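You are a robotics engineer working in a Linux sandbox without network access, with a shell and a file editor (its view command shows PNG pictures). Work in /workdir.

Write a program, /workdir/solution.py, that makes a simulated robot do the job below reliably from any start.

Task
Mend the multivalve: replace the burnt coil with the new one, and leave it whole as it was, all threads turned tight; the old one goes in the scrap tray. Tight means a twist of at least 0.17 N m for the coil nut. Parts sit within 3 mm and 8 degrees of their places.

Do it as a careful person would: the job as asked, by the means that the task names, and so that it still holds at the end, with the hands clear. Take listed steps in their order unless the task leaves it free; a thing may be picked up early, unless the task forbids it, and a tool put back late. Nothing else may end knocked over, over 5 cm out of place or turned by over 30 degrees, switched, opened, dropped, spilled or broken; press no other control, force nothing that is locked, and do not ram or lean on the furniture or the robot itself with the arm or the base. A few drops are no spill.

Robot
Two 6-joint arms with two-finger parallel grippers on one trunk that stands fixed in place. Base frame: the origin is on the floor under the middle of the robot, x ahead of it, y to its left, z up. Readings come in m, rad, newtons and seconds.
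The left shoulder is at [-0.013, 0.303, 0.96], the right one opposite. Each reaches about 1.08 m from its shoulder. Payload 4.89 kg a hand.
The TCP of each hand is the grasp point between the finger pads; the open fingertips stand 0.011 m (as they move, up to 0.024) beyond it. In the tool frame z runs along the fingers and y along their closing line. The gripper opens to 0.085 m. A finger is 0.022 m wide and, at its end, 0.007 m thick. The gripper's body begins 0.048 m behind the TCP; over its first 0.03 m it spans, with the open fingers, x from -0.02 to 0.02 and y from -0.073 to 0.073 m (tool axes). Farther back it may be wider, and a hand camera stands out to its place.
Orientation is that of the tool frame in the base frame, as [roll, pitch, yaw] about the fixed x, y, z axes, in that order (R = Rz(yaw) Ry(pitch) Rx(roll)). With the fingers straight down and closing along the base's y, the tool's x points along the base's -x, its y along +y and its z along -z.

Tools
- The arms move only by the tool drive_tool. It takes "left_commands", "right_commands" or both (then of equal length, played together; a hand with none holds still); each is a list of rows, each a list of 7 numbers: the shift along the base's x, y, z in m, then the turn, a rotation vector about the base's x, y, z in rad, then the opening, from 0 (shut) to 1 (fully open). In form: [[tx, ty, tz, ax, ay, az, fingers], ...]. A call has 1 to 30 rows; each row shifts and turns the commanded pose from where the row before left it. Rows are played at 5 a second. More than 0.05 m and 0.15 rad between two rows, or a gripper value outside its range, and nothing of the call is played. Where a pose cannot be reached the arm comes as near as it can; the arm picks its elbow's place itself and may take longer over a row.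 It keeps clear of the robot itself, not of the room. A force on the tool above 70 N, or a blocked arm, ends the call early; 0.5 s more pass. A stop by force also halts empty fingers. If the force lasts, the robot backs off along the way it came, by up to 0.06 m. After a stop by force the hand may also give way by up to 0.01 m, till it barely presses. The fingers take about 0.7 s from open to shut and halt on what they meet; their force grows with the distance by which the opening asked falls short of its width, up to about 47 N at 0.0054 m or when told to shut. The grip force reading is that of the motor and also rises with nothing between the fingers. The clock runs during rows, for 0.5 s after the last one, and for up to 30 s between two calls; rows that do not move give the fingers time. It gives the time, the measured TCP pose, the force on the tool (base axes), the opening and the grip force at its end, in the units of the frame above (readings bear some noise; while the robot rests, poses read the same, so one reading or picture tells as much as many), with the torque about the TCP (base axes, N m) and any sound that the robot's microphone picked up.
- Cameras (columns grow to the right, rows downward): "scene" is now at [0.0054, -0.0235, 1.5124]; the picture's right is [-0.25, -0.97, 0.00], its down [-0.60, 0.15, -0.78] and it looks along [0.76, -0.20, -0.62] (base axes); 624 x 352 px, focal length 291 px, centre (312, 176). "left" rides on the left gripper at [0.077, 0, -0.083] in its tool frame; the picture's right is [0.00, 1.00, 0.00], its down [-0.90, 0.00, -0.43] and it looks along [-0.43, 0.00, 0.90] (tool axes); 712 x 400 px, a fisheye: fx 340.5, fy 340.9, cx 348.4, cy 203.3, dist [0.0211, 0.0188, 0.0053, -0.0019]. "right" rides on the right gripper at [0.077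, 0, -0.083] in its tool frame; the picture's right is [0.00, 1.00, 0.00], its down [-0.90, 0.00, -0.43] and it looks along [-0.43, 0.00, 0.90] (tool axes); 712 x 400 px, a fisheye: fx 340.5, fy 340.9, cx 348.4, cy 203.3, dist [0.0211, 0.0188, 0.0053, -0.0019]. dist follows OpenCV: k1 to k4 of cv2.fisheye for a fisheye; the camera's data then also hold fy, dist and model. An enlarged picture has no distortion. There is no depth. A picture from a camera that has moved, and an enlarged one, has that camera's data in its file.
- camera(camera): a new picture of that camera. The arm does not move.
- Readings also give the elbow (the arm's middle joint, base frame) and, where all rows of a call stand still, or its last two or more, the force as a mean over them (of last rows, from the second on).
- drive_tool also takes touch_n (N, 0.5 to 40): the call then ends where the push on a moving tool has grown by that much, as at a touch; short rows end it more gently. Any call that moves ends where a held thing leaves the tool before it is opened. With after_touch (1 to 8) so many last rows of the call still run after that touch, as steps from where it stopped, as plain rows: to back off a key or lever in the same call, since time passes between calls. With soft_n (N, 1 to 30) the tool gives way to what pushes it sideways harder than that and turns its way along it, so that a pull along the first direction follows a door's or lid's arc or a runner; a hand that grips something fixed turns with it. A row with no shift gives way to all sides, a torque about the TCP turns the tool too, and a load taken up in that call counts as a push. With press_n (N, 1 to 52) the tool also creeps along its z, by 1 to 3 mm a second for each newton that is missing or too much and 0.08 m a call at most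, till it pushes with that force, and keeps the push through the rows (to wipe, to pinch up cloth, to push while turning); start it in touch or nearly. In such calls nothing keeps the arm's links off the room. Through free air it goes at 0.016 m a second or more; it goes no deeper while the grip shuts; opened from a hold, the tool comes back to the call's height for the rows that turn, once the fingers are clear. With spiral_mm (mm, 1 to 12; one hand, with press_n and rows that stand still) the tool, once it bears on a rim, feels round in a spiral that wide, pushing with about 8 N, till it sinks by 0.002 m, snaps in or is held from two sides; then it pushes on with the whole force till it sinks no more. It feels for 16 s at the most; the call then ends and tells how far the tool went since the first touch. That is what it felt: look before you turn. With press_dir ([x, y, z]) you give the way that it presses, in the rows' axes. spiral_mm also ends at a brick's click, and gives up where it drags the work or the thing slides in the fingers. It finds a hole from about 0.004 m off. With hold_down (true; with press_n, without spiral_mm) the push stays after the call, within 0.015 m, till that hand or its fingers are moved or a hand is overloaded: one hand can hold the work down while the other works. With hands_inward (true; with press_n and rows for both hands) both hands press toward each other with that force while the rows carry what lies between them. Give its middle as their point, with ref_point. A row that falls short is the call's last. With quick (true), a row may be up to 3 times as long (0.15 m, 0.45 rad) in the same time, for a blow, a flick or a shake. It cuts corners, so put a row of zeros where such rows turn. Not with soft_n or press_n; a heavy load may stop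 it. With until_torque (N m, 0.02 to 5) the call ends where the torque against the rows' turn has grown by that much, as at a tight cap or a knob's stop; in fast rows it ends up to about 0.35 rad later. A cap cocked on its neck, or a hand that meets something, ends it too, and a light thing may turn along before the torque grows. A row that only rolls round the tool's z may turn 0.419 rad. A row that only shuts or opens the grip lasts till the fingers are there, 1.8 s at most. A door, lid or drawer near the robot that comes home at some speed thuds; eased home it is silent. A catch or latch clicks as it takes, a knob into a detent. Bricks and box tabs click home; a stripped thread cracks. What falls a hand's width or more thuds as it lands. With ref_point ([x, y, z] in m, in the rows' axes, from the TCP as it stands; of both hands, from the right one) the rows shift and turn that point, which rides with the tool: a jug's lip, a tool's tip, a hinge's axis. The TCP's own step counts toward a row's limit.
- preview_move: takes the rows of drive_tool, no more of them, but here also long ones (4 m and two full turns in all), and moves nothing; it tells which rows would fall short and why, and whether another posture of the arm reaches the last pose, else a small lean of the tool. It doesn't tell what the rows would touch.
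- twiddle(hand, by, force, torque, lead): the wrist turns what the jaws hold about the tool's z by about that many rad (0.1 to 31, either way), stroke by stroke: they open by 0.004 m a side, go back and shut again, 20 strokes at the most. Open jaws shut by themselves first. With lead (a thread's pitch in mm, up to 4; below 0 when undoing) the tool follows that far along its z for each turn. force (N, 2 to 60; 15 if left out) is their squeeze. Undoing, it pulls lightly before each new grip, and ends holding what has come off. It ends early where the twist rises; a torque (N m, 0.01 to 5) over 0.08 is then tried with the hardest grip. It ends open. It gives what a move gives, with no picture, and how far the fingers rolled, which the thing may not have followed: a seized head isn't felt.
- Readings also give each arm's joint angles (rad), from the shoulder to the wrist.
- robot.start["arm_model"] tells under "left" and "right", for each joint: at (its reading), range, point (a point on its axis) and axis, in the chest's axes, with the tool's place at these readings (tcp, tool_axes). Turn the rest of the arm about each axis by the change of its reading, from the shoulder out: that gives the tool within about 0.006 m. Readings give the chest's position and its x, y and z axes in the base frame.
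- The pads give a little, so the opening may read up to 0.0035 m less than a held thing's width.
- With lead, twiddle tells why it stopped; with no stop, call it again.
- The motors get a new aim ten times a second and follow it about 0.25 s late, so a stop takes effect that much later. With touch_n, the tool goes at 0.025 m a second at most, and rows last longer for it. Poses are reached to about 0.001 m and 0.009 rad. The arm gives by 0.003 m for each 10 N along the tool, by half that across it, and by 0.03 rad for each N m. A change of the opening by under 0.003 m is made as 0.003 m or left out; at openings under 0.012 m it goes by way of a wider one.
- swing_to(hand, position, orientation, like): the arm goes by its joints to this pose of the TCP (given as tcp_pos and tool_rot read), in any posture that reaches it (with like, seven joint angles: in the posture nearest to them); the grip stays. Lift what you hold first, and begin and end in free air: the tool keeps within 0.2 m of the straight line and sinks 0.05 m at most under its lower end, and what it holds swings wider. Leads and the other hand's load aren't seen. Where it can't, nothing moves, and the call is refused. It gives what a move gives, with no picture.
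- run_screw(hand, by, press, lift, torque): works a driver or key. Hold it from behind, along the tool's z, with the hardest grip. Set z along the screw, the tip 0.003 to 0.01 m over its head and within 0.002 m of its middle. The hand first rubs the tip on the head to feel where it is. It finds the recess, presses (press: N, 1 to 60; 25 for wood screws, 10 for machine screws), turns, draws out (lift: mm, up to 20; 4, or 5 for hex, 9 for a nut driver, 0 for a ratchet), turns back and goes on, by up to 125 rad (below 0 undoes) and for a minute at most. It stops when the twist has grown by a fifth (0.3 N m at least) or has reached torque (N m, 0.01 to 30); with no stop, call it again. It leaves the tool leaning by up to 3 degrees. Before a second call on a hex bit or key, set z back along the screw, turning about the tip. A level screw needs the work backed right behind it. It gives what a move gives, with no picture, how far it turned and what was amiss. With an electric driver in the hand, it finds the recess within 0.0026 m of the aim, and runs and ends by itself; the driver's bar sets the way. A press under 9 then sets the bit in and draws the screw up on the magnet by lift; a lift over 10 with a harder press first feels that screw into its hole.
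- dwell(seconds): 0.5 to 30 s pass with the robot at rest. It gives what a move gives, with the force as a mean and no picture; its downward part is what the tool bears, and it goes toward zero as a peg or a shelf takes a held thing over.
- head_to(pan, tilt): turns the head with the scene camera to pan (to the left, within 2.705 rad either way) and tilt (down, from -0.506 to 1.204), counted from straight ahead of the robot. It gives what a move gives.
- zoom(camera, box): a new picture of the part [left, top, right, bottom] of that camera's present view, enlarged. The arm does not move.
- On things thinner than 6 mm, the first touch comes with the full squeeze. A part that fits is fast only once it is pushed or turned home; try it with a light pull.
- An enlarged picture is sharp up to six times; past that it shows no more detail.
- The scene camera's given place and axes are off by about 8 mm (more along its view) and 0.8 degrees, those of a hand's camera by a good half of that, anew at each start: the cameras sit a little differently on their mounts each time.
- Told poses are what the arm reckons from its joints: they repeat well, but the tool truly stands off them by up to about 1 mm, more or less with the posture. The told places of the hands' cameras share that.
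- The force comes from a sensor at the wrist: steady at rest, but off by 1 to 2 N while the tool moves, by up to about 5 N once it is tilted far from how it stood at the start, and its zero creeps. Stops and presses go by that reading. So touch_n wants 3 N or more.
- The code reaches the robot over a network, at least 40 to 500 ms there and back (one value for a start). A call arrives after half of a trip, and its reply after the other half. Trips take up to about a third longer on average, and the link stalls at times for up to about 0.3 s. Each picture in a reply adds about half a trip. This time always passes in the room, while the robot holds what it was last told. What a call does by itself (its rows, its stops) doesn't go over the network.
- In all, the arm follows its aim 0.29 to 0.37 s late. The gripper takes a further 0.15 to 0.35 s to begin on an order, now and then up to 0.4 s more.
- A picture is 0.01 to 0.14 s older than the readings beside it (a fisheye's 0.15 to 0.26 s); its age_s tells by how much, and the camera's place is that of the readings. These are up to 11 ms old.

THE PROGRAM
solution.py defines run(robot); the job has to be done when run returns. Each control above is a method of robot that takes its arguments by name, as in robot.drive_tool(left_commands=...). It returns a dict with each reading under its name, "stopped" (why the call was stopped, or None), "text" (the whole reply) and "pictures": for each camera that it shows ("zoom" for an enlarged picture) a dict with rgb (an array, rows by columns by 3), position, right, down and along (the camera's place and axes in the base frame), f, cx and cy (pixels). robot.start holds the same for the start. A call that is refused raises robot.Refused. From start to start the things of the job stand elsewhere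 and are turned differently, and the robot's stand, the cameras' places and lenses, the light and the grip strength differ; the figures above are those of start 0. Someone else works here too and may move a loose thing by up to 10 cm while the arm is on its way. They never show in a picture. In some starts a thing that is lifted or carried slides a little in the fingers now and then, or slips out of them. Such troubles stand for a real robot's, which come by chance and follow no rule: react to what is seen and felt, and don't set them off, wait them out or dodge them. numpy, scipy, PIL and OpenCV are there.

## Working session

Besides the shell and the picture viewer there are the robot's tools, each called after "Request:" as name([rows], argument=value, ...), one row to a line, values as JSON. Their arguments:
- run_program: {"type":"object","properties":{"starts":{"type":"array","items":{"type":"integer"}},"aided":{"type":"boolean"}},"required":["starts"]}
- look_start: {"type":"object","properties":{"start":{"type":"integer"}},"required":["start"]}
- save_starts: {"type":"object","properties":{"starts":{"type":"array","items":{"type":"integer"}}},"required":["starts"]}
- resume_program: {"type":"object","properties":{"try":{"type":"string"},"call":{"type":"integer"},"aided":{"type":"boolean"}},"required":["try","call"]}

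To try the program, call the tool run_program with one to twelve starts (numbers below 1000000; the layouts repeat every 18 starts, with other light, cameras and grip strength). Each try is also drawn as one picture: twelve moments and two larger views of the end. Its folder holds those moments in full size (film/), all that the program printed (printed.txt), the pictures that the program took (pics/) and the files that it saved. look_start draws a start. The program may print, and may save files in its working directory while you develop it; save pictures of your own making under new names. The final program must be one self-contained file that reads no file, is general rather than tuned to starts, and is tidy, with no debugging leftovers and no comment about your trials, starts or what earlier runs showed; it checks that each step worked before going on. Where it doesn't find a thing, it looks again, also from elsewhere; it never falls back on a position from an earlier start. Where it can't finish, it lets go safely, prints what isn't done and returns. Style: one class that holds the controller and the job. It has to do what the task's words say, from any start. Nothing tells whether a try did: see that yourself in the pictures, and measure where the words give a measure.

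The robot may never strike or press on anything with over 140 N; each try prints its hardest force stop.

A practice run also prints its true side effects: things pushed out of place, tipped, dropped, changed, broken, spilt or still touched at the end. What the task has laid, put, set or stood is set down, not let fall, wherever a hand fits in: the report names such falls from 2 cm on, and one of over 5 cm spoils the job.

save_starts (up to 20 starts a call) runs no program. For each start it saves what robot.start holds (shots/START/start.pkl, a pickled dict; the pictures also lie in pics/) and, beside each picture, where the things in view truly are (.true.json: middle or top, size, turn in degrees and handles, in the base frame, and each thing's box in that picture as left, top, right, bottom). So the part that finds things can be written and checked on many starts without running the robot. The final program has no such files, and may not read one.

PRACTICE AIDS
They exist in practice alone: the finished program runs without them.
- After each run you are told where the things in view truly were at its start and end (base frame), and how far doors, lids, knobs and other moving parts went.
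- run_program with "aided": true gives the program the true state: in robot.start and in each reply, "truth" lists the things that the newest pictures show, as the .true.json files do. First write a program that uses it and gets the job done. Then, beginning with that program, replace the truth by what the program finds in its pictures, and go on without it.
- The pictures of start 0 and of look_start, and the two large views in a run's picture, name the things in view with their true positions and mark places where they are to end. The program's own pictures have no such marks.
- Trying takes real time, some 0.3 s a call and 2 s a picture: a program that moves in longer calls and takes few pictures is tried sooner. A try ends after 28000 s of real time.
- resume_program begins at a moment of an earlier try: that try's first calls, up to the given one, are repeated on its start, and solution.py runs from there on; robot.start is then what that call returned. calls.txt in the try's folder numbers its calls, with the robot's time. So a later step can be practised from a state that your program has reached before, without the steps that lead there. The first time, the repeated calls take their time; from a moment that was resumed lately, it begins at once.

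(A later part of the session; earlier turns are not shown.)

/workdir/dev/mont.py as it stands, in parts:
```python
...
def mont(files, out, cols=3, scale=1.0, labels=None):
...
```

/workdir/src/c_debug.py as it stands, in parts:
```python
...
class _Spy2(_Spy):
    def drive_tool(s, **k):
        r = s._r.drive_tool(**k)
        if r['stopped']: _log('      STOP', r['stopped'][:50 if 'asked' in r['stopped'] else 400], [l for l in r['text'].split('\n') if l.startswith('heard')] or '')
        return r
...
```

View /workdir/runs/033_start124/film.png

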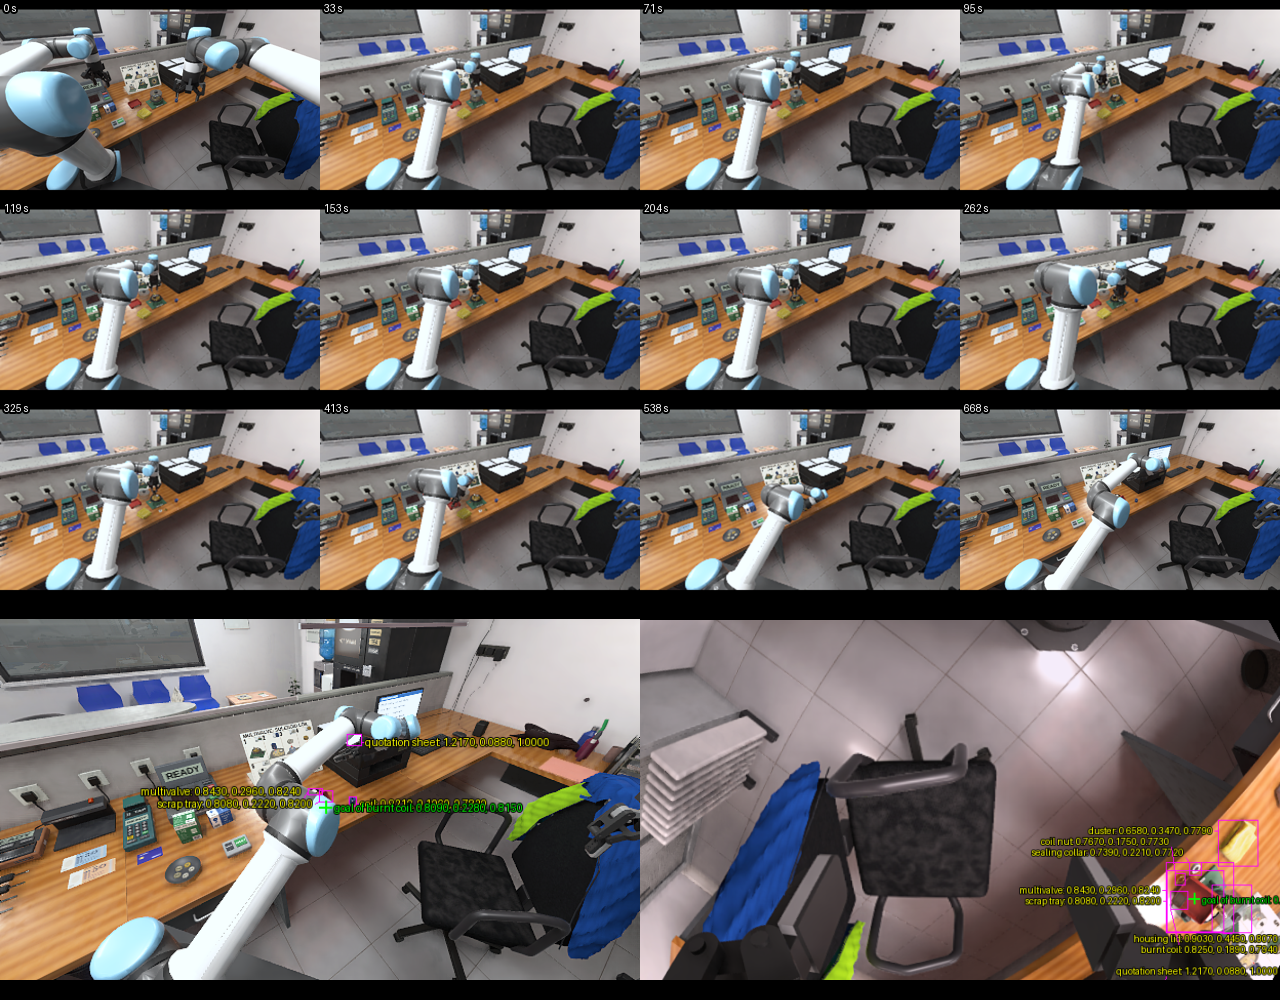

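View /workdir/runs/033_start125/film.png

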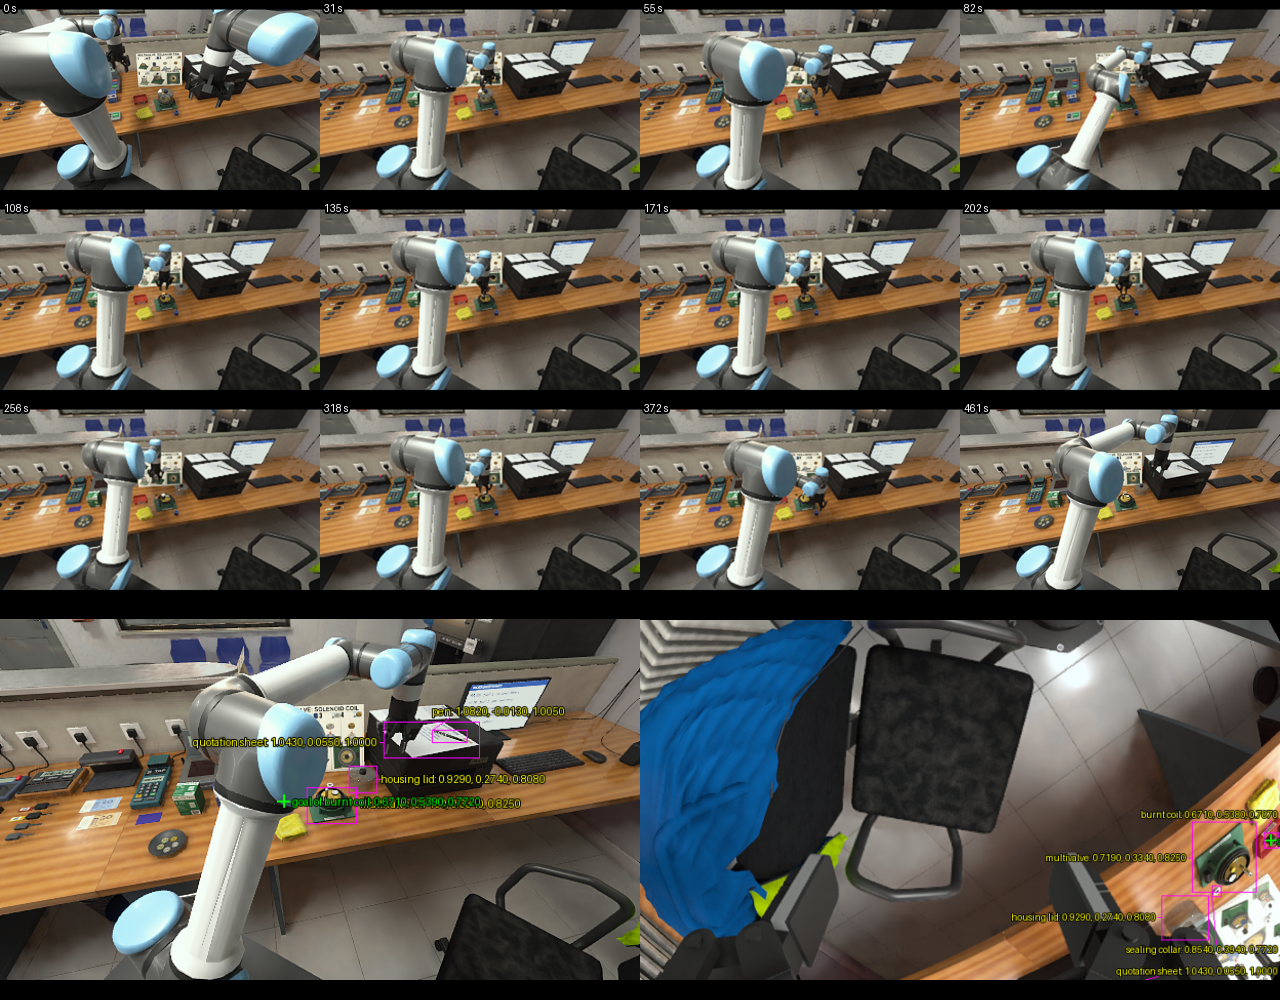

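```bash
cd /workdir && ls runs/033_start124/pics | grep png | tr '\n' ' '; echo; ls runs/033_start125/pics | grep png | tr '\n' ' '; cat dev/mont.py; cat dev/show.py
```

```text
000_left.png 000_right.png 000_scene.png 004_left.png 005_zoom.png 007_zoom.png 008_left.png 011_zoom.png 012_left.png 016_zoom.png 017_left.png 021_zoom.png 022_left.png 025_zoom.png 026_left.png 038_left.png 044_zoom.png 059_zoom.png 069_zoom.png 075_zoom.png 079_zoom.png 081_zoom.png 084_zoom.png 100_zoom.png 111_zoom.png 125_zoom.png 137_zoom.png 152_zoom.png 161_zoom.png 166_zoom.png 177_zoom.png 186_zoom.png 193_zoom.png 196_zoom.png 198_zoom.png 200_zoom.png 208_zoom.png 222_left.png 223_zoom.png 225_zoom.png 226_zoom.png 227_zoom.png 228_zoom.png 229_zoom.png 230_zoom.png 232_left.png 233_zoom.png 235_zoom.png 236_zoom.png 237_zoom.png 238_zoom.png 239_zoom.png 245_zoom.png 250_zoom.png 262_zoom.png 272_left.png 277_left.png 281_left.png 283_left.png 288_left.png 293_left.png 300_left.png 307_zoom.png 317_zoom.png 329_zoom.png 341_zoom.png 350_zoom.png 358_zoom.png 366_zoom.png 376_zoom.png 
000_left.png 000_right.png 000_scene.png 004_left.png 005_zoom.png 007_zoom.png 008_left.png 011_zoom.png 012_left.png 016_zoom.png 017_left.png 021_zoom.png 022_left.png 025_zoom.png 026_left.png 035_left.png 041_zoom.png 055_zoom.png 065_zoom.png 068_zoom.png 071_zoom.png 073_zoom.png 075_zoom.png 088_zoom.png 100_zoom.png 110_zoom.png 123_zoom.png 133_zoom.png 147_zoom.png 162_zoom.png 169_zoom.png 174_zoom.png 185_zoom.png 194_zoom.png 202_zoom.png 204_zoom.png 206_zoom.png 208_zoom.png 214_zoom.png 225_left.png 228_zoom.png 236_zoom.png 239_left.png 240_zoom.png 246_zoom.png 259_left.png 260_zoom.png 261_zoom.png 263_left.png 269_left.png 270_zoom.png 274_left.png 278_left.png 279_zoom.png 280_zoom.png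 285_left.png 286_zoom.png 290_left.png 291_zoom.png import sys
from PIL import Image, ImageDraw
def mont(files, out, cols=3, scale=1.0, labels=None):
    ims=[Image.open(f).convert('RGB') if isinstance(f,str) else f for f in files]
    ims=[i.resize((int(i.width*scale),int(i.height*scale)),Image.LANCZOS) for i in ims]
    w=max(i.width for i in ims); h=max(i.height for i in ims)
    rows=(len(ims)+cols-1)//cols
    M=Image.new('RGB',(w*cols,h*rows))
    for k,i in enumerate(ims):
        M.paste(i,((k%cols)*w,(k//cols)*h))
        lab=labels[k] if labels else (files[k][-34:] if isinstance(files[k],str) else str(k))
        d=ImageDraw.Draw(M); d.rectangle([(k%cols)*w,(k//cols)*h,(k%cols)*w+6*len(lab)+4,(k//cols)*h+12],fill=(0,0,0)); d.text(((k%cols)*w+2,(k//cols)*h),lab,fill=(255,255,0))
    M.save(out)
if __name__=='__main__':
    mont(sys.argv[4:],sys.argv[1],int(sys.argv[2]),float(sys.argv[3]))
"""python3 dev/show.py out.png cols size run:n run:n ...  (draws fit in green, truth in red)"""
import sys, pickle, cv2, numpy as np
exec(open('/workdir/src/a_vision.py').read())
PARTS={p.name:p for p in (LID,NUT,COLLAR,COIL,BURNT)}
NAMES={'lid': 'housing lid', 'nut': 'coil nut', 'collar': 'sealing collar', 'new coil': 'coil', 'burnt coil': 'burnt coil'}
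def load(run,n):
    d=pickle.load(open('/workdir/runs/%s/see%03d.pkl'%(run,int(n)),'rb'))
    d['rgb']=cv2.imdecode(d['jpg'],1)[:,:,::-1].copy()
    return d
def ring(im,cam,mid,axis,part,col):
    a=unit(np.cross(axis,[.3,.9,.1])); b=np.cross(axis,a); t=np.arange(40)*np.pi/20
    for s in (1,-1):
        p=project(cam,mid+s*axis*part.height/2+part.radius*(np.cos(t)[:,None]*a+np.sin(t)[:,None]*b))
        for q in p: cv2.circle(im,(int(np.clip(q[0],-9999,9999)),int(np.clip(q[1],-9999,9999))),1,col,-1)
if __name__=='__main__':
    out,cols,size=sys.argv[1],int(sys.argv[2]),int(sys.argv[3]); tiles=[]
    for a in sys.argv[4:]:
        run,ns=a.split(':')
        for n in ns.split(','):
            d=load(run,n); im=d['rgb'][:,:,::-1].copy()
            if d['part'] in PARTS and d.get('fit'): ring(im,d,d['fit'][1],d['fit'][2],PARTS[d['part']],(0,255,0))
            im=cv2.resize(im,(size,size*im.shape[0]//im.shape[1]),interpolation=cv2.INTER_AREA)
            cv2.putText(im,'%s#%s %s %.2f'%(run,n,d['part'],d['fit'][0] if d.get('fit') else 0),(3,14),0,.45,(0,255,255),1); tiles.append(im)
    h=max(t.shape[0] for t in tiles); tiles=[np.pad(t,((0,h-t.shape[0]),(0,0),(0,0))) for t in tiles]
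    while len(tiles)%cols: tiles.append(tiles[0]*0)
    cv2.imwrite(out,np.vstack([np.hstack(tiles[i:i+cols]) for i in range(0,len(tiles),cols)]))
```

```bash
cd /workdir && P=runs/033_start124/pics; python3 - <<'EOF'
import sys; sys.path.insert(0,'dev')
from mont import mont
from PIL import Image
def m(run,names,out,cols):
    ims=[Image.open(f'runs/{run}/pics/{n}.png').convert('RGB') for n in names]
    ims=[i.resize((440,int(i.height*440/i.width))) if i.width>i.height else i.resize((300,300)) for i in ims]
    mont(ims,out,cols,1,names)
m('033_start124',['208_zoom','222_left','232_left','239_zoom','245_zoom','250_zoom','262_zoom','272_left','277_left'],'dev/a.png',3)
m('033_start125',['035_left','246_zoom','259_left','260_zoom','263_left','269_left'],'dev/b.png',3)
EOF
sed -n 196,262p runs/033_start124/calls.txt | tr '\n' ';'; echo; echo; sed -n 212,240p runs/033_start125/calls.txt | tr '\n' ';'
```

```text
196 361.9 s drive_tool;197 362.1 s camera;198 372.5 s zoom;199 373.6 s zoom;200 374.7 s zoom;201 375.9 s zoom;202 377.2 s zoom;203 378.5 s zoom;204 386.5 s drive_tool;205 388.1 s drive_tool;206 391.4 s drive_tool;207 392.5 s drive_tool;208 392.7 s zoom;209 397.1 s drive_tool;210 401.7 s drive_tool;211 402.9 s drive_tool;212 404.4 s drive_tool;213 404.6 s zoom;214 407.0 s drive_tool;215 408.1 s drive_tool;216 409.3 s drive_tool;217 411.7 s drive_tool;218 413.2 s drive_tool;219 414.7 s drive_tool;220 421.4 s drive_tool;221 423.9 s drive_tool;222 425.9 s drive_tool;223 427.6 s drive_tool;224 427.8 s zoom;225 430.0 s drive_tool;226 432.9 s drive_tool;227 434.0 s drive_tool;228 435.2 s drive_tool;229 441.1 s drive_tool;230 443.2 s drive_tool;231 445.5 s drive_tool;232 451.6 s drive_tool;233 451.8 s camera;234 456.9 s drive_tool;235 458.1 s drive_tool;236 459.2 s drive_tool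;237 459.4 s camera;238 461.7 s drive_tool;239 468.5 s drive_tool;240 471.1 s drive_tool;241 471.2 s camera;242 477.2 s drive_tool;243 477.3 s camera;244 481.5 s drive_tool;245 482.7 s drive_tool;246 483.8 s drive_tool;247 484.0 s camera;248 491.1 s drive_tool;249 495.2 s drive_tool;250 496.4 s drive_tool;251 497.5 s drive_tool;252 497.7 s camera;253 504.8 s drive_tool;254 506.5 s drive_tool;255 507.7 s drive_tool;256 508.8 s drive_tool;257 509.9 s drive_tool;258 510.1 s camera;259 517.3 s drive_tool;260 518.8 s drive_tool;261 525.6 s drive_tool;262 529.3 s drive_tool;

212 380.2 s drive_tool;213 381.3 s drive_tool;214 382.5 s drive_tool;215 384.0 s drive_tool;216 386.1 s drive_tool;217 388.0 s drive_tool;218 389.1 s dwell;219 390.8 s drive_tool;220 392.2 s drive_tool;221 393.3 s drive_tool;222 393.4 s camera;223 394.3 s zoom;224 395.2 s zoom;225 400.8 s drive_tool;226 400.9 s camera;227 403.4 s drive_tool;228 410.1 s drive_tool;229 412.4 s drive_tool;230 413.5 s drive_tool;231 413.6 s camera;232 414.4 s zoom;233 421.4 s drive_tool;234 422.5 s drive_tool;235 423.6 s drive_tool;236 423.8 s camera;237 428.2 s drive_tool;238 429.3 s drive_tool;239 430.4 s drive_tool;240 430.5 s camera;
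```

View /workdir/dev/a.png

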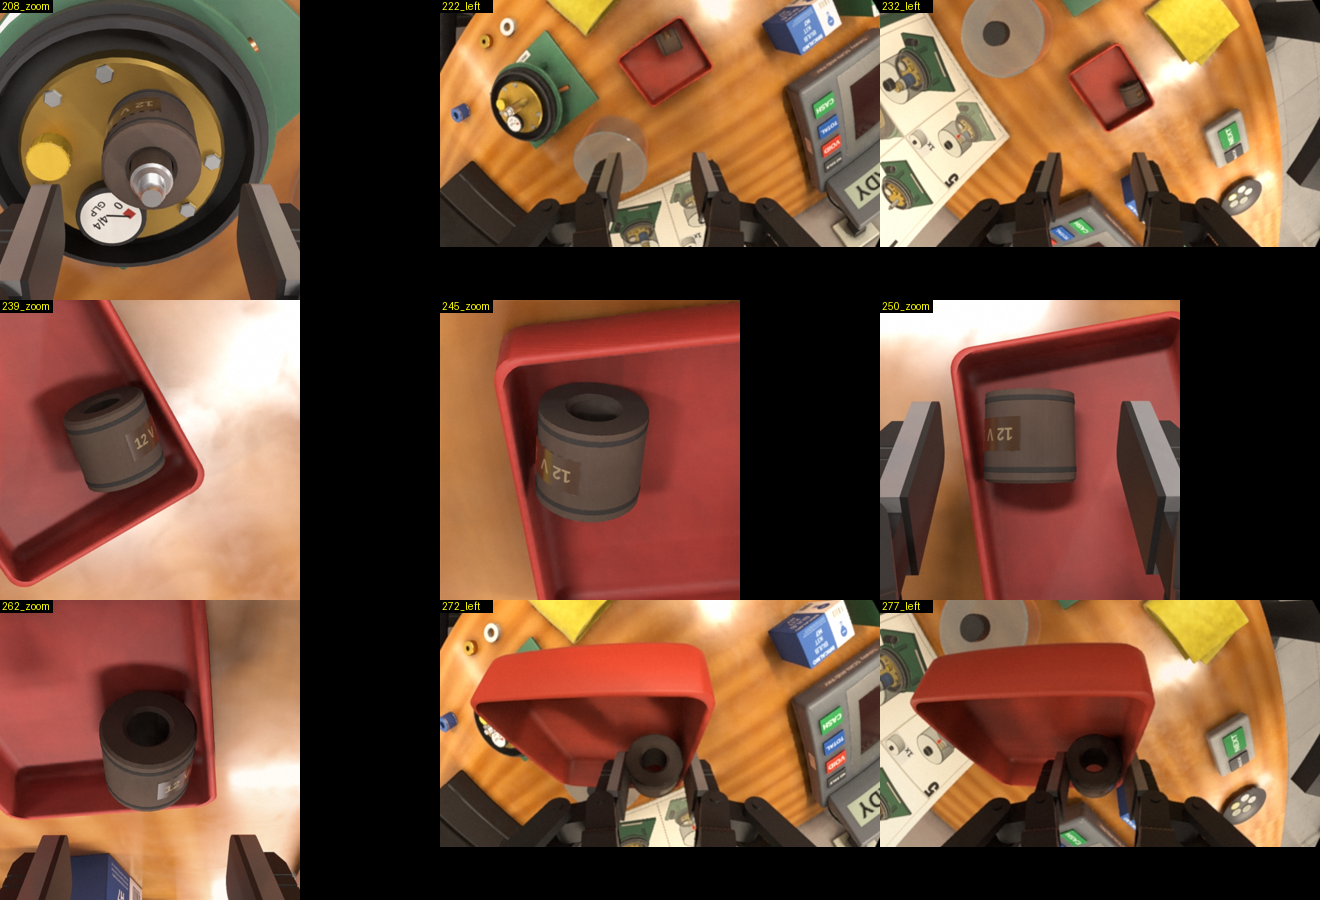

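View /workdir/dev/b.png

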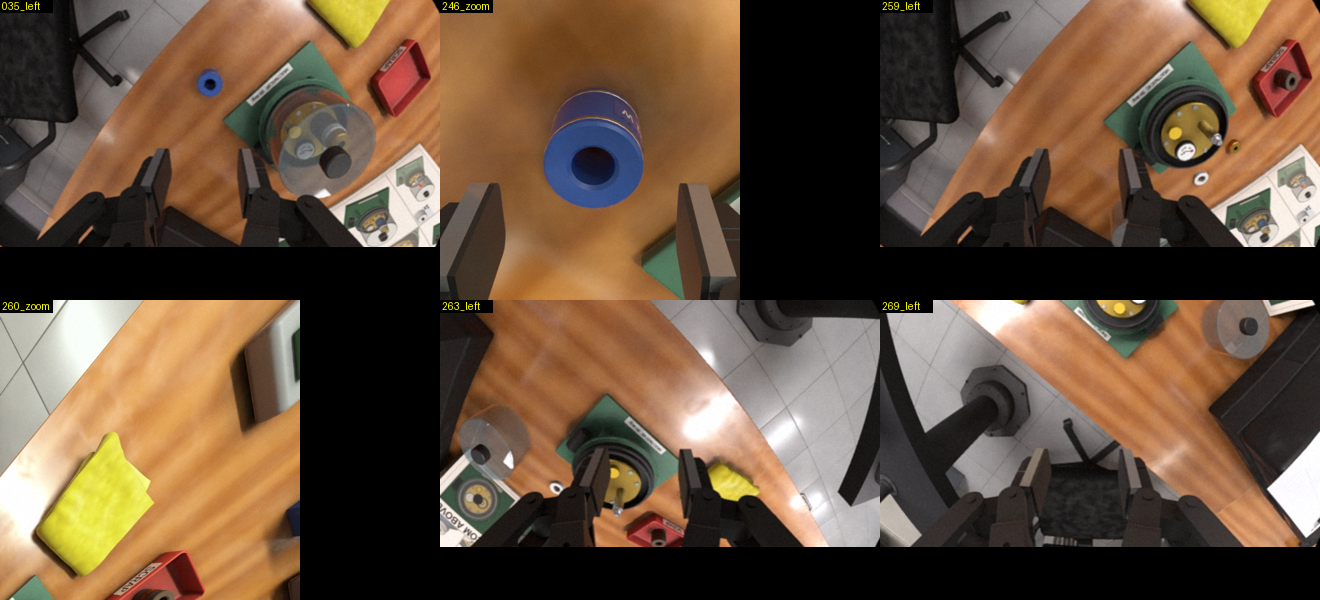

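```bash
cd /workdir && sed -n 184,197p runs/033_start124/calls.txt | tr '\n' ';'; cat > solution.py <<'EOF'
import numpy as np
def run(robot):
    s = robot.start
    print(s['text'][:900])
    for i in range(8):
        z = robot.camera(camera='scene' if i % 2 == 0 else 'left')
        print(z.get('time'), [(x['name'], x['centre'], x['tilt']) for x in z['truth'] if x['name'] in ('coil', 'burnt coil')])
EOF
```

```text
184 329.8 s dwell;185 331.5 s drive_tool;186 332.9 s drive_tool;187 334.1 s drive_tool;188 334.2 s camera;189 348.8 s zoom;190 349.8 s zoom;191 350.8 s zoom;192 352.0 s zoom;193 353.3 s zoom;194 354.6 s zoom;195 355.9 s zoom;196 361.9 s drive_tool;197 362.1 s camera;
```

Request:
resume_program(try="033_start125", call=217, aided=true)

```text
start 125: the program ran to its end; ended at 389 s after 8 calls; force stops 0; side effects: mv coil on the floor; picture: runs/034_start125/film.png
truly, at the start (base frame, m): coil middle [0.656, 0.215, 0.783], turned 178.0 degrees; sealing collar middle [0.708, 0.347, 0.87], turned -52.0 degrees; coil nut middle [0.708, 0.347, 0.881], turned -52.0 degrees; housing lid middle [0.719, 0.334, 0.87], turned -52.0 degrees; burnt coil middle [0.708, 0.347, 0.851], turned -52.0 degrees; scrap top [0.671, 0.539, 0.772], turned -49.0 degrees; next turn key middle [0.435, 0.596, 0.795], slid to -0.0 (shut 0.0, open 0.003); bulb kit box middle [0.566, 0.736, 0.813], turned -138.0 degrees; back turn key middle [0.406, 0.632, 0.795], slid to -0.0 (shut 0.0, open 0.003); turn call box middle [0.423, 0.61, 0.78], turned -52.0 degrees; duster middle [0.548, 0.422, 0.779], its own corners [[0.549, 0.488, 0.771], [0.539, 0.484, 0.776], [0.521, 0.488, 0.777], [0.546, 0.489, 0.789]], 29% lying open; scrap tray middle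 [0.671, 0.539, 0.78], turned -49.0 degrees; oil filter box middle [0.477, 0.832, 0.818], turned -58.0 degrees; till cash key middle [0.682, 0.808, 0.821], slid to -0.0 (shut 0.0, open 0.003); multivalve middle [0.719, 0.334, 0.825], turned -52.0 degrees; till total key middle [0.72, 0.838, 0.821], slid to -0.0 (shut 0.0, open 0.003)
truly, at the end (base frame, m): sealing collar middle [0.854, 0.394, 0.772], turned -49.0 degrees; coil nut middle [0.794, 0.454, 0.774], turned 3.0 degrees; housing lid middle [0.929, 0.274, 0.808], turned -57.0 degrees; burnt coil middle [0.671, 0.538, 0.787], turned -38.0 degrees; scrap top [0.671, 0.539, 0.772], turned -49.0 degrees; multivalve middle [0.719, 0.334, 0.825], turned -52.0 degrees; duster middle [0.548, 0.422, 0.779], its own corners [[0.549, 0.488, 0.771], [0.539, 0.484, 0.776], [0.521, 0.488, 0.777], [0.546, 0.489, 0.789]], 29% lying open; scrap tray middle [0.671, 0.539, 0.78], turned -49.0 degrees; quotation sheet middle [1.043, 0.055, 1.0], its own corners [[1.014, 0.234, 1.0], [0.864, 0.087, 1.0], [1.072, -0.125, 1.0], [1.221, 0.022, 1.0]], 100% lying open
truly, parts that move: next turn key slides from 0 (shut) to 3 (open) mm: -0 at the start, -0 to -0 on the way, -0 at the end; back turn key slides from 0 (shut) to 3 (open) mm: -0 at the start, -0 to -0 on the way, -0 at the end; till cash key slides from 0 (shut) to 3 (open) mm: -0 at the start, -0 to -0 on the way, -0 at the end; till total key slides from 0 (shut) to 3 (open) mm: -0 at the start, -0 to -0 on the way, -0 at the end; till void key slides from 0 (shut) to 3 (open) mm: -0 at the start, -0 to -0 on the way, -0 at the end
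time: 388.0
left_tcp_pos: [0.656, 0.2143, 0.9385]
left_tool_rot: [-3.138, -0.002, 3.02]
left_contact_force: [-0.8, 0.6, -0.6]
left_moment: [-0.08, -0.13, 0.01]
left_grip_width: 0.0
left_grasp_force: 24.8
left_joint angles: [0.117, 0.394, 0.0, 1.628, 2.023, 1.567, -0.005]
left_elbow: [0.2222, 0.3941, 1.3521]
right_tcp_pos: [0.3795, -0.4203, 1.2003]
right_tool_rot: [3.142, 0.0, -3.141]
right_contact_force: [0.3, -0.4, -0.1]
right_moment: [0.08, 0.06, 0.02]
right_grip_width: 0.0851
right_grasp_force: 0.1
right_joint angles: [-0.433, -0.459, 0.0, 1.768, 1.309, 1.571, -0.433]
right_elbow: [-0.1079, -0.335, 1.341]
left joints allow a turn about the tool's z of: [2.967, -2.967]
chest position: [-0.0001, 0.0001, 0.9601]
chest axes: [[1.0, 0.0, 0.0001], [0.0, 1.0, 0.0], [-0.0001, 0.0, 1.0]]
head pan, tilt: [0.454, 0.723]
heard: thud
stopped in row 6 (left hand): the held thing left the tool; the 
None [('coil', [0.603, -0.043, 0.438], 62), ('burnt coil', [0.671, 0.538, 0.787], 0)]
None [('coil', [0.566, -0.175, 0.078], 96), ('burnt coil', [0.671, 0.538, 0.787], 0)]
None [('coil', [0.481, -0.408, 0.127], 53), ('burnt coil', [0.671, 0.538, 0.787], 0)]
None [('coil', [0.369, -0.601, 0.122], 40), ('burnt coil', [0.671, 0.538, 0.787], 0)]
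None [('coil', [0.308, -0.828, 0.043], 98), ('burnt coil', [0.671, 0.538, 0.787], 0)]
None [('coil', [0.309, -0.941, 0.06], 113), ('burnt coil', [0.671, 0.538, 0.787], 0)]
None [('coil', [0.327, -1.041, 0.037], 72), ('burnt coil', [0.671, 0.538, 0.787], 0)]
None [('coil', [0.363, -1.128, 0.031], 125), ('burnt coil', [0.671, 0.538, 0.787], 0)]
```

Request:
resume_program(try="033_start124", call=194, aided=true)

```text
start 124: the program ran to its end; ended at 357 s after 8 calls; force stops 0; side effects: mv burnt was dropped, not set down; picture: runs/035_start124/film.png
truly, at the start (base frame, m): coil middle [0.921, 0.106, 0.782], turned 49.0 degrees; housing lid middle [0.843, 0.296, 0.87], turned -40.0 degrees; burnt coil middle [0.83, 0.306, 0.85], turned -40.0 degrees; scrap top [0.755, 0.486, 0.771], turned -37.0 degrees; back turn key middle [0.476, 0.524, 0.794], slid to -0.0 (shut 0.0, open 0.003); next turn key middle [0.512, 0.494, 0.794], slid to -0.0 (shut 0.0, open 0.003); turn call box middle [0.498, 0.506, 0.779], turned -40.0 degrees; oil filter box middle [0.506, 0.734, 0.817], turned -46.0 degrees; bulb kit box middle [0.612, 0.658, 0.802], turned -35.0 degrees; coin middle [0.358, 0.613, 0.773], turned -130.0 degrees; coin middle [0.369, 0.64, 0.773], turned -130.0 degrees; coin dish middle [0.345, 0.634, 0.777], turned -130.0 degrees; coin middle [0.328, 0.615, 0.773], turned -130.0 degrees; duster middle [0.658, 0.347, 0.779], its own corners [[0.646, 0.412, 0.77], [0.637, 0.406, 0.776], [0.618, 0.406, 0.777], [0.642, 0.412, 0.788]], 29% lying open; till cash key middle [0.712, 0.752, 0.82], slid to -0.0 (shut 0.0, open 0.003)
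truly, at the end (base frame, m): coil middle [0.921, 0.106, 0.782], turned 49.0 degrees; sealing collar middle [0.739, 0.221, 0.772], turned -46.0 degrees; coil nut middle [0.768, 0.175, 0.773], turned -122.0 degrees; housing lid middle [0.903, 0.445, 0.807], turned -30.0 degrees; burnt coil middle [0.711, 0.483, 0.787], turned -140.0 degrees; scrap top [0.74, 0.487, 0.771], turned -39.0 degrees; scrap tray middle [0.74, 0.487, 0.78], turned -39.0 degrees; multivalve middle [0.843, 0.296, 0.824], turned -40.0 degrees; duster middle [0.658, 0.347, 0.779], its own corners [[0.646, 0.412, 0.77], [0.637, 0.406, 0.776], [0.618, 0.406, 0.777], [0.642, 0.412, 0.788]], 29% lying open; bulb kit box middle [0.612, 0.658, 0.802], turned -35.0 degrees; till cash key middle [0.712, 0.752, 0.82], slid to -0.0 (shut 0.0, open 0.003); next turn key middle [0.512, 0.494, 0.794], slid to -0.0 (shut 0.0, open 0.003); turn call box middle [0.498, 0.506, 0.779], turned -40.0 degrees; till total key middle [0.742, 0.789, 0.82], slid to -0.0 (shut 0.0, open 0.003); leaflet middle [1.101, 0.549, 0.9], turned -43.0 degrees; back turn key middle [0.476, 0.524, 0.794], slid to -0.0 (shut 0.0, open 0.003)
truly, parts that move: back turn key slides from 0 (shut) to 3 (open) mm: -0 at the start, -0 to -0 on the way, -0 at the end; next turn key slides from 0 (shut) to 3 (open) mm: -0 at the start, -0 to -0 on the way, -0 at the end; till cash key slides from 0 (shut) to 3 (open) mm: -0 at the start, -0 to -0 on the way, -0 at the end; till total key slides from 0 (shut) to 3 (open) mm: -0 at the start, -0 to -0 on the way, -0 at the end; till void key slides from 0 (shut) to 3 (open) mm: -0 at the start, -0 to -0 on the way, -0 at the end; till no sale key slides from 0 (shut) to 3 (open) mm: -0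 at the start, -0 to -0 on the way, -0 at the end
3.17 times; it has an f, cx and cy of its own
None [('coil', [0.921, 0.106, 0.782], 0), ('burnt coil', [0.711, 0.483, 0.787], 90)]
None [('coil', [0.921, 0.106, 0.782], 0), ('burnt coil', [0.711, 0.483, 0.787], 90)]
None [('coil', [0.921, 0.106, 0.782], 0), ('burnt coil', [0.711, 0.483, 0.787], 90)]
None [('coil', [0.921, 0.106, 0.782], 0), ('burnt coil', [0.711, 0.483, 0.787], 90)]
None [('coil', [0.921, 0.106, 0.782], 0), ('burnt coil', [0.711, 0.483, 0.787], 90)]
None [('coil', [0.921, 0.106, 0.782], 0), ('burnt coil', [0.711, 0.483, 0.787], 90)]
None [('coil', [0.921, 0.106, 0.782], 0), ('burnt coil', [0.711, 0.483, 0.787], 90)]
None [('coil', [0.921, 0.106, 0.782], 0), ('burnt coil', [0.711, 0.483, 0.787], 90)]
```

```bash
cd /workdir && cat > dev/e10.py <<'EOF'
import numpy as np
G = GRIP
def run(robot):
    h = 'left'
    def drive(rows, g, **o):
        r = robot.drive_tool(**{h + '_commands': [list(map(float, r)) + [g] for r in rows]}, **o)
        print(r['time'], r[h + '_tcp_pos'], r[h + '_grip_width'], r[h + '_grasp_force'], r['stopped'], [l for l in r['text'].split('\n') if l.startswith('heard')])
        return r
    def up(d, pace):
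        done = np.linspace(0, 1, int(d / pace) + 2); done = np.r_[done**2 * (3 - 2 * done), 1]
        return [[0, 0, x * d, 0, 0, 0] for x in np.diff(done)]
    Z = np.zeros(6)
    drive([Z, Z], G)
    drive(up(.025, .005), G)
    drive(up(.11, .025), G)
    for i in range(5):
        z = robot.camera(camera='scene' if i % 2 == 0 else 'left')
        print([(x['centre'], x['tilt']) for x in z['truth'] if x['name'] in ('coil',)])
    robot.dwell(seconds=3)
    z = robot.camera(camera='left')
    print([(x['centre'], x['tilt']) for x in z['truth'] if x['name'] in ('coil',)])
EOF
sed 's/GRIP/.028\/.085/' dev/e10.py > solution.py
```

```text
(no output)
```

Request:
resume_program(try="033_start125", call=214, aided=true)

```text
start 125: the program ran to its end; ended at 393 s after 10 calls; force stops 0; side effects: none; picture: runs/036_start125/film.png
truly, at the start (base frame, m): coil middle [0.656, 0.215, 0.783], turned 178.0 degrees; sealing collar middle [0.708, 0.347, 0.87], turned -52.0 degrees; coil nut middle [0.708, 0.347, 0.881], turned -52.0 degrees; housing lid middle [0.719, 0.334, 0.87], turned -52.0 degrees; burnt coil middle [0.708, 0.347, 0.851], turned -52.0 degrees; scrap top [0.671, 0.539, 0.772], turned -49.0 degrees; next turn key middle [0.435, 0.596, 0.795], slid to -0.0 (shut 0.0, open 0.003); bulb kit box middle [0.566, 0.736, 0.813], turned -138.0 degrees; back turn key middle [0.406, 0.632, 0.795], slid to -0.0 (shut 0.0, open 0.003); turn call box middle [0.423, 0.61, 0.78], turned -52.0 degrees; duster middle [0.548, 0.422, 0.779], its own corners [[0.549, 0.488, 0.771], [0.539, 0.484, 0.776], [0.521, 0.488, 0.777], [0.546, 0.489, 0.789]], 29% lying open; scrap tray middle [0.671, 0.539, 0.78], turned -49.0 degrees; oil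 filter box middle [0.477, 0.832, 0.818], turned -58.0 degrees; till cash key middle [0.682, 0.808, 0.821], slid to -0.0 (shut 0.0, open 0.003); multivalve middle [0.719, 0.334, 0.825], turned -52.0 degrees; till total key middle [0.72, 0.838, 0.821], slid to -0.0 (shut 0.0, open 0.003)
truly, at the end (base frame, m): coil middle [0.648, 0.129, 0.783], turned 175.0 degrees; sealing collar middle [0.854, 0.394, 0.772], turned -49.0 degrees; coil nut middle [0.794, 0.454, 0.774], turned 3.0 degrees; housing lid middle [0.929, 0.274, 0.808], turned -57.0 degrees; burnt coil middle [0.671, 0.538, 0.787], turned -38.0 degrees; scrap top [0.671, 0.539, 0.772], turned -49.0 degrees; multivalve middle [0.719, 0.334, 0.825], turned -52.0 degrees; duster middle [0.548, 0.422, 0.779], its own corners [[0.549, 0.488, 0.771], [0.539, 0.484, 0.776], [0.521, 0.488, 0.777], [0.546, 0.489, 0.789]], 29% lying open; scrap tray middle [0.671, 0.539, 0.78], turned -49.0 degrees; quotation sheet middle [1.043, 0.055, 1.0], its own corners [[1.014, 0.234, 1.0], [0.864, 0.087, 1.0], [1.072, -0.125, 1.0], [1.221, 0.022, 1.0]], 100% lying open
truly, parts that move: next turn key slides from 0 (shut) to 3 (open) mm: -0 at the start, -0 to -0 on the way, -0 at the end; back turn key slides from 0 (shut) to 3 (open) mm: -0 at the start, -0 to -0 on the way, -0 at the end; till cash key slides from 0 (shut) to 3 (open) mm: -0 at the start, -0 to -0 on the way, -0 at the end; till total key slides from 0 (shut) to 3 (open) mm: -0 at the start, -0 to -0 on the way, -0 at the end; till void key slides from 0 (shut) to 3 (open) mm: -0 at the start, -0 to -0 on the way, -0 at the end
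384.2 [0.6563, 0.2139, 0.8027] 0.0314 20.6 None []
386.3 [0.6566, 0.2141, 0.8277] 0.0314 20.1 None []
388.1 [0.6558, 0.2143, 0.938] 0.0282 0.1 stopped in row 6 (left hand): the held thing left the tool; the commanded pose is now the measured one ['heard: thud']
[([0.647, 0.127, 0.785], 179)]
[([0.649, 0.131, 0.783], 179)]
[([0.648, 0.129, 0.783], 180)]
[([0.648, 0.129, 0.783], 180)]
[([0.648, 0.129, 0.783], 180)]
[([0.648, 0.129, 0.783], 180)]
```

```bash
cd /workdir && for f in runs/*/log.txt; do if grep -q 'left the tool' $f; then echo "== $f"; grep -n -B3 -A1 'left the tool' $f | grep -v 'see#\|STOP' | cut -c1-135; fi; done 2>/dev/null | tail -150
```

```text
== runs/014_start10/log.txt
200-      279.1 n2 [0.3 -0.3 0.2] at [746.6 332.8 866.4] [0.070 -0.000] F [0.5 0.5 0.5] Mz 0.02 w 47.6 g 0 
201-      280.2 n2 [0.4 -0.2 0.2] at [747.9 332.4 866.4] [0.070 -0.000] F [0.4 0.8 0.8] Mz 0.01 w 47.6 g 0 
202-      282.1 n2 [0.0 0.0 0.0] at [747.8 332.5 866.3] [0.063 -0.002] F [0.3 1.1 0.9] Mz 0.02 w 32.0 g 39 
204-      288.9 n2 [0.0 0.0 0.0] at [747.4 333.1 894.4] [0.064 -0.000] F [0.5 0.5 -0.2] Mz -0.01 w 48.5 g 0 
== runs/014_start14/log.txt
335-      432.5 n2 [0.0 0.4 -0.6] at [758.2 223.8 793.8] [-0.095 -0.002] F [-0.6 -0.4 1.0] Mz -0.02 w 41.1 g 0 
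336-      434.0 n2 [0.0 0.0 0.0] at [758.2 223.8 793.8] [-0.096 -0.002] F [-0.5 -0.2 1.0] Mz -0.02 w 24.5 g 37 
337-      436.1 n7 [0.0 0.0 25.0] at [758.0 223.8 818.6] [-0.095 -0.002] F [-0.6 -0.2 -0.5] Mz -0.02 w 24.5 g 37 
339-      440.3 n2 [0.0 0.0 0.0] at [758.3 223.3 930.0] [-0.097 -0.005] F [-1.4 -0.2 -0.4] Mz 0.00 w 41.1 g 0 
== runs/014_start17/log.txt
49-      63.7 n2 [-0.2 -0.4 0.1] at [718.4 334.2 921.4] [0.081 -0.005] F [-0.1 0.0 0.0] Mz 0.03 w 45.6 g 0 
50-      65.2 n2 [0.0 0.0 0.0] at [718.5 334.3 921.4] [0.081 -0.005] F [0.5 1.3 0.1] Mz 0.03 w 29.3 g 39 
51-      68.3 n12 [0.0 0.0 25.0] at [718.5 334.3 946.6] [0.081 -0.005] F [0.4 0.2 -2.1] Mz -0.03 w 29.3 g 39  heard: pop
53-      72.5 n2 [0.0 0.0 0.0] at [718.7 334.4 980.5] [0.081 -0.005] F [0.5 0.2 -0.5] Mz -0.02 w 46.4 g 0 
== runs/018_start25/log.txt
44-      61.6 n2 [0.0 0.0 0.0] at [812.4 -303.9 911.1] [-0.020 -0.004] F [-0.6 -2.7 0.9] Mz -0.02 w 29.7 g 36 
45-      64.7 n12 [0.0 0.0 25.0] at [811.6 -303.4 936.1] [-0.020 -0.004] F [-0.3 -0.2 -0.9] Mz -0.01 w 29.7 g 36  heard: pop
46-      66.8 n7 [0.0 0.0 42.9] at [811.9 -303.3 979.0] [-0.020 -0.004] F [-0.6 -0.3 -1.4] Mz -0.01 w 29.7 g 36 
48-      72.1 n2 [0.0 0.0 0.0] at [920.3 -451.1 978.7] [-0.185 0.003] F [-1.0 0.2 1.0] Mz 0.01 w 42.2 g 0 
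== runs/018_start28/log.txt
334-      580.2 n10 [-0.4 0.1 -39.1] at [818.9 170.9 789.3] [-0.150 0.003] F [0.2 -0.2 0.9] Mz 0.00 w 37.6 g 0 {'touch_n': 5}
335-      582.1 n2 [0.0 0.0 0.0] at [819.0 170.9 789.1] [-0.150 0.003] F [0.0 -0.7 0.9] Mz 0.01 w 24.8 g 46 
336-      584.5 n7 [0.0 0.0 25.0] at [818.7 170.9 814.1] [-0.150 0.003] F [-0.2 -0.6 -0.2] Mz 0.01 w 24.8 g 46 
338-      589.6 n2 [0.0 0.0 0.0] at [818.9 171.0 925.0] [-0.150 0.003] F [-0.1 -0.5 0.3] Mz -0.02 w 36.8 g 0 
== runs/019_start37/log.txt
285-      420.8 n10 [-0.8 0.2 -39.8] at [955.6 367.5 788.0] [0.093 0.000] F [0.0 0.2 0.5] Mz 0.02 w 37.6 g 0 {'touch_n': 5}
286-      422.0 n2 [0.2 -0.2 0.5] at [955.3 367.1 788.7] [0.093 0.005] F [-0.2 0.2 0.2] Mz 0.00 w 37.6 g 0 
287-      423.7 n2 [0.0 0.0 0.0] at [955.3 367.1 788.7] [0.093 0.005] F [0.2 0.3 0.4] Mz -0.01 w 23.2 g 40 
289-      428.4 n2 [0.0 0.0 0.0] at [955.6 366.9 812.9] [0.093 0.007] F [0.2 -0.4 0.0] Mz -0.01 w 34.7 g 0 
--
314-      483.4 n2 [0.1 -0.1 0.7] at [955.6 367.2 789.3] [0.091 0.004] F [0.2 0.3 0.0] Mz 0.00 w 36.8 g 0 
315-      484.5 n2 [-0.1 -0.1 -0.6] at [955.7 367.2 788.1] [0.091 -0.007] F [0.0 0.4 0.1] Mz 0.00 w 36.8 g 0 
316-      486.0 n2 [0.0 0.0 0.0] at [955.7 367.2 788.0] [0.091 -0.007] F [-0.1 0.2 0.0] Mz 0.01 w 23.2 g 40 
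318-      490.8 n2 [0.0 0.0 0.0] at [955.4 366.7 813.3] [0.091 -0.007] F [0.3 0.0 -0.3] Mz 0.00 w 34.7 g 0 
== runs/021_start15/log.txt
149-      216.5 n18 [0.0 0.0 1.0] at [815.2 235.5 903.2] [2.438 -0.004] F [1.3 0.5 -1.0] Mz 0.02 w 24.5 g 45 
150-      218.3 n6 [0.0 0.0 5.0] at [816.2 235.8 908.1] [2.437 -0.004] F [0.0 0.0 -2.0] Mz 0.02 w 24.5 g 45 {'touch_n': 4}
151-      221.4 n12 [0.0 0.0 25.0] at [815.5 235.3 933.2] [2.437 -0.004] F [0.2 0.1 -1.1] Mz 0.00 w 24.5 g 44 
153-      227.9 n2 [0.0 0.0 0.0] at [762.1 211.0 932.9] [1.329 -0.005] F [0.7 0.8 -0.7] Mz 0.02 w 36.7 g 0 
== runs/022_start15/log.txt
441-      679.5 n2 [0.7 -0.2 0.5] at [883.7 72.4 797.0] [-0.250 -0.005] F [0.7 0.9 -0.9] Mz 0.05 w 44.3 g 0 
442-      680.5 n2 [-0.5 0.4 0.5] at [883.3 73.5 798.3] [-0.250 -0.005] F [0.7 0.6 -0.5] Mz 0.03 w 44.3 g 0 
443-      682.1 n2 [0.0 0.0 0.0] at [883.1 73.0 798.1] [-0.250 -0.000] F [0.3 0.6 -0.6] Mz 0.02 w 31.3 g 45 
445-      686.7 n2 [0.0 0.0 0.0] at [883.2 72.9 823.0] [-0.250 -0.000] F [0.4 0.4 -0.3] Mz 0.02 w 42.8 g 0 
--
471-      718.4 n11 [0.4 0.2 -41.2] at [875.6 71.9 797.4] [-0.247 0.002] F [0.7 0.8 -0.9] Mz 0.05 w 43.9 g 0 {'touch_n': 5}
472-      719.8 n2 [0.0 0.0 0.0] at [875.6 71.8 797.5] [-0.247 0.002] F [0.9 0.4 -0.8] Mz 0.05 w 31.0 g 45 
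473-      721.9 n7 [0.0 0.0 25.0] at [875.4 71.6 822.4] [-0.247 0.002] F [0.9 0.2 -2.2] Mz 0.02 w 31.0 g 45 
475-      726.3 n2 [0.0 0.0 0.0] at [875.5 71.5 933.4] [-0.247 0.002] F [0.7 0.0 -0.9] Mz 0.04 w 42.8 g 0 
--
501-      757.4 n11 [-0.1 1.0 -40.7] at [863.7 70.3 797.5] [-0.255 -0.004] F [0.3 0.5 0.1] Mz 0.04 w 43.9 g 0 {'touch_n': 5}
502-      759.0 n2 [0.0 0.0 0.0] at [863.7 70.7 797.4] [-0.255 -0.004] F [0.7 0.5 0.2] Mz 0.03 w 30.2 g 45 
503-      761.1 n7 [0.0 0.0 25.0] at [863.4 70.4 822.4] [-0.255 -0.004] F [0.4 0.3 -2.1] Mz 0.01 w 30.2 g 45 
505-      765.2 n2 [0.0 0.0 0.0] at [864.0 70.7 925.9] [-0.255 -0.004] F [0.7 0.2 -1.6] Mz 0.02 w 42.5 g 0 
--
578-      870.3 n2 [0.0 0.0 0.0] at [886.1 72.1 798.5] [-0.250 -0.002] F [0.6 0.5 0.0] Mz 0.05 w 31.7 g 45 
579-      872.4 n7 [0.0 0.0 25.0] at [886.1 71.8 823.3] [-0.250 -0.002] F [0.4 0.7 -1.6] Mz 0.02 w 31.7 g 45 
580-      874.2 n6 [-9.2 3.9 111.0] at [877.0 76.3 934.6] [-0.250 -0.002] F [0.2 0.2 -0.3] Mz 0.02 w 31.7 g 44 
582-      878.5 n2 [0.0 0.0 0.0] at [840.3 169.6 933.4] [-0.140 -0.002] F [0.2 0.1 -0.6] Mz 0.03 w 43.6 g 0 
== runs/023_start10/log.txt
134-      204.0 n2 [0.0 0.0 0.0] at [747.0 332.9 902.2] [-2.437 -0.007] F [2.3 -1.2 0.0] Mz -0.03 w 24.8 g 39 
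135-      208.4 n18 [0.0 0.0 1.0] at [746.8 333.2 902.9] [2.568 -0.005] F [0.4 0.8 0.2] Mz 0.02 w 24.8 g 39 
136-      210.4 n6 [0.0 0.0 5.0] at [746.6 333.1 908.0] [2.566 -0.005] F [0.8 0.7 -0.2] Mz -0.01 w 24.8 g 38 {'touch_n': 4}
138-      215.1 n2 [0.0 0.0 0.0] at [747.1 333.2 922.5] [2.566 -0.005] F [0.7 0.7 -0.3] Mz 0.00 w 36.7 g 0 
== runs/024_start46/log.txt
326-      523.8 n10 [-0.4 0.3 -39.6] at [819.6 170.4 788.6] [-0.146 -0.000] F [-0.1 -0.1 0.6] Mz 0.01 w 36.9 g 0 {'touch_n': 5}
327-      525.0 n2 [-0.7 0.3 0.2] at [818.5 170.5 788.6] [-0.153 -0.002] F [0.2 -0.6 0.2] Mz 0.00 w 36.9 g 0 
328-      526.6 n2 [0.0 0.0 0.0] at [818.6 170.6 788.7] [-0.153 -0.000] F [0.3 0.1 0.7] Mz 0.00 w 24.9 g 46 
330-      531.6 n2 [0.0 0.0 0.0] at [818.3 170.7 814.0] [-0.153 0.000] F [0.2 -0.2 0.4] Mz 0.00 w 36.9 g 0 
== runs/025_start49/log.txt
120-      188.8 n18 [0.0 0.0 1.0] at [799.9 -299.2 891.9] [2.482 0.005] F [0.4 0.1 0.0] Mz -0.03 w 24.8 g 45 
121-      190.9 n6 [0.0 0.0 5.0] at [799.6 -299.2 896.8] [2.482 0.005] F [0.0 0.4 -0.9] Mz -0.01 w 24.8 g 45 {'touch_n': 4}
122-      194.1 n12 [0.0 0.0 25.0] at [799.9 -299.3 922.3] [2.482 0.005] F [-0.1 0.3 -0.4] Mz -0.03 w 24.8 g 45 
124-      201.1 n2 [0.0 0.0 0.0] at [740.3 -286.4 922.0] [1.394 0.002] F [-0.1 0.3 0.5] Mz -0.02 w 36.7 g 0 
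--
259-      446.5 n12 [0.0 0.0 25.0] at [799.8 -299.1 880.2] [-0.023 -0.002] F [-0.4 -0.3 -1.1] Mz -0.01 w 31.6 g 44 
260-      448.6 n6 [0.0 0.0 36.7] at [799.9 -299.1 916.7] [-0.023 -0.002] F [-0.6 -0.1 -0.8] Mz -0.01 w 31.6 g 45 
261-      450.1 n3 [0.0 0.0 28.7] at [799.9 -299.0 945.0] [-0.023 -0.003] F [-0.4 -0.3 -0.7] Mz -0.01 w 31.6 g 45 
263-      455.7 n2 [0.0 0.0 0.0] at [831.0 -162.1 945.1] [0.156 0.206] F [-0.6 -0.4 0.8] Mz 0.01 w 43.5 g 0 
--
513-PARK nut t=851
515-      857.4 n19 [136.2 -76.8 0.0] at [935.9 -376.1 907.2] [1.493 -0.455] F [-1.2 0.3 -0.2] Mz 0.05 w 23.2 g 45 
517-      863.7 n2 [0.0 0.0 0.0] at [935.9 -375.9 836.4] [1.495 -0.456] F [-0.7 0.3 0.4] Mz 0.04 w 34.8 g 0 
--
652-      1110.3 n11 [0.3 0.3 -40.1] at [741.0 -511.0 844.4] [-0.325 0.002] F [-1.1 0.9 1.5] Mz 0.00 w 41.6 g 0 {'touch_n': 5}
653-      1111.5 n2 [0.1 0.3 -0.9] at [741.0 -511.2 843.4] [-0.334 0.002] F [-1.0 0.4 1.6] Mz -0.01 w 41.6 g 0 
654-      1113.4 n2 [0.0 0.0 0.0] at [741.0 -511.2 843.4] [-0.334 0.004] F [-0.9 0.6 1.6] Mz 0.02 w 29.7 g 45 
656-      1118.6 n2 [0.0 0.0 0.0] at [740.9 -511.1 868.2] [-0.334 0.004] F [-1.1 0.8 0.4] Mz -0.01 w 41.6 g 0 
== runs/025_start53/log.txt
349-      570.9 n2 [0.6 0.7 -0.2] at [793.1 455.1 792.8] [0.231 0.002] F [-0.8 0.3 -0.3] Mz 0.01 w 36.7 g 0 
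350-      572.8 n2 [0.0 0.0 0.0] at [793.2 455.2 793.0] [0.231 -0.007] F [-0.7 0.4 -0.4] Mz 0.00 w 24.8 g 38 
351-      575.1 n7 [0.0 0.0 25.0] at [793.1 455.0 817.6] [0.231 -0.007] F [-0.7 -0.2 -1.2] Mz 0.01 w 24.8 g 38 
353-      580.0 n2 [0.0 0.0 0.0] at [793.1 455.2 929.2] [0.230 -0.003] F [-1.1 0.1 -1.2] Mz 0.00 w 36.7 g 0 
```

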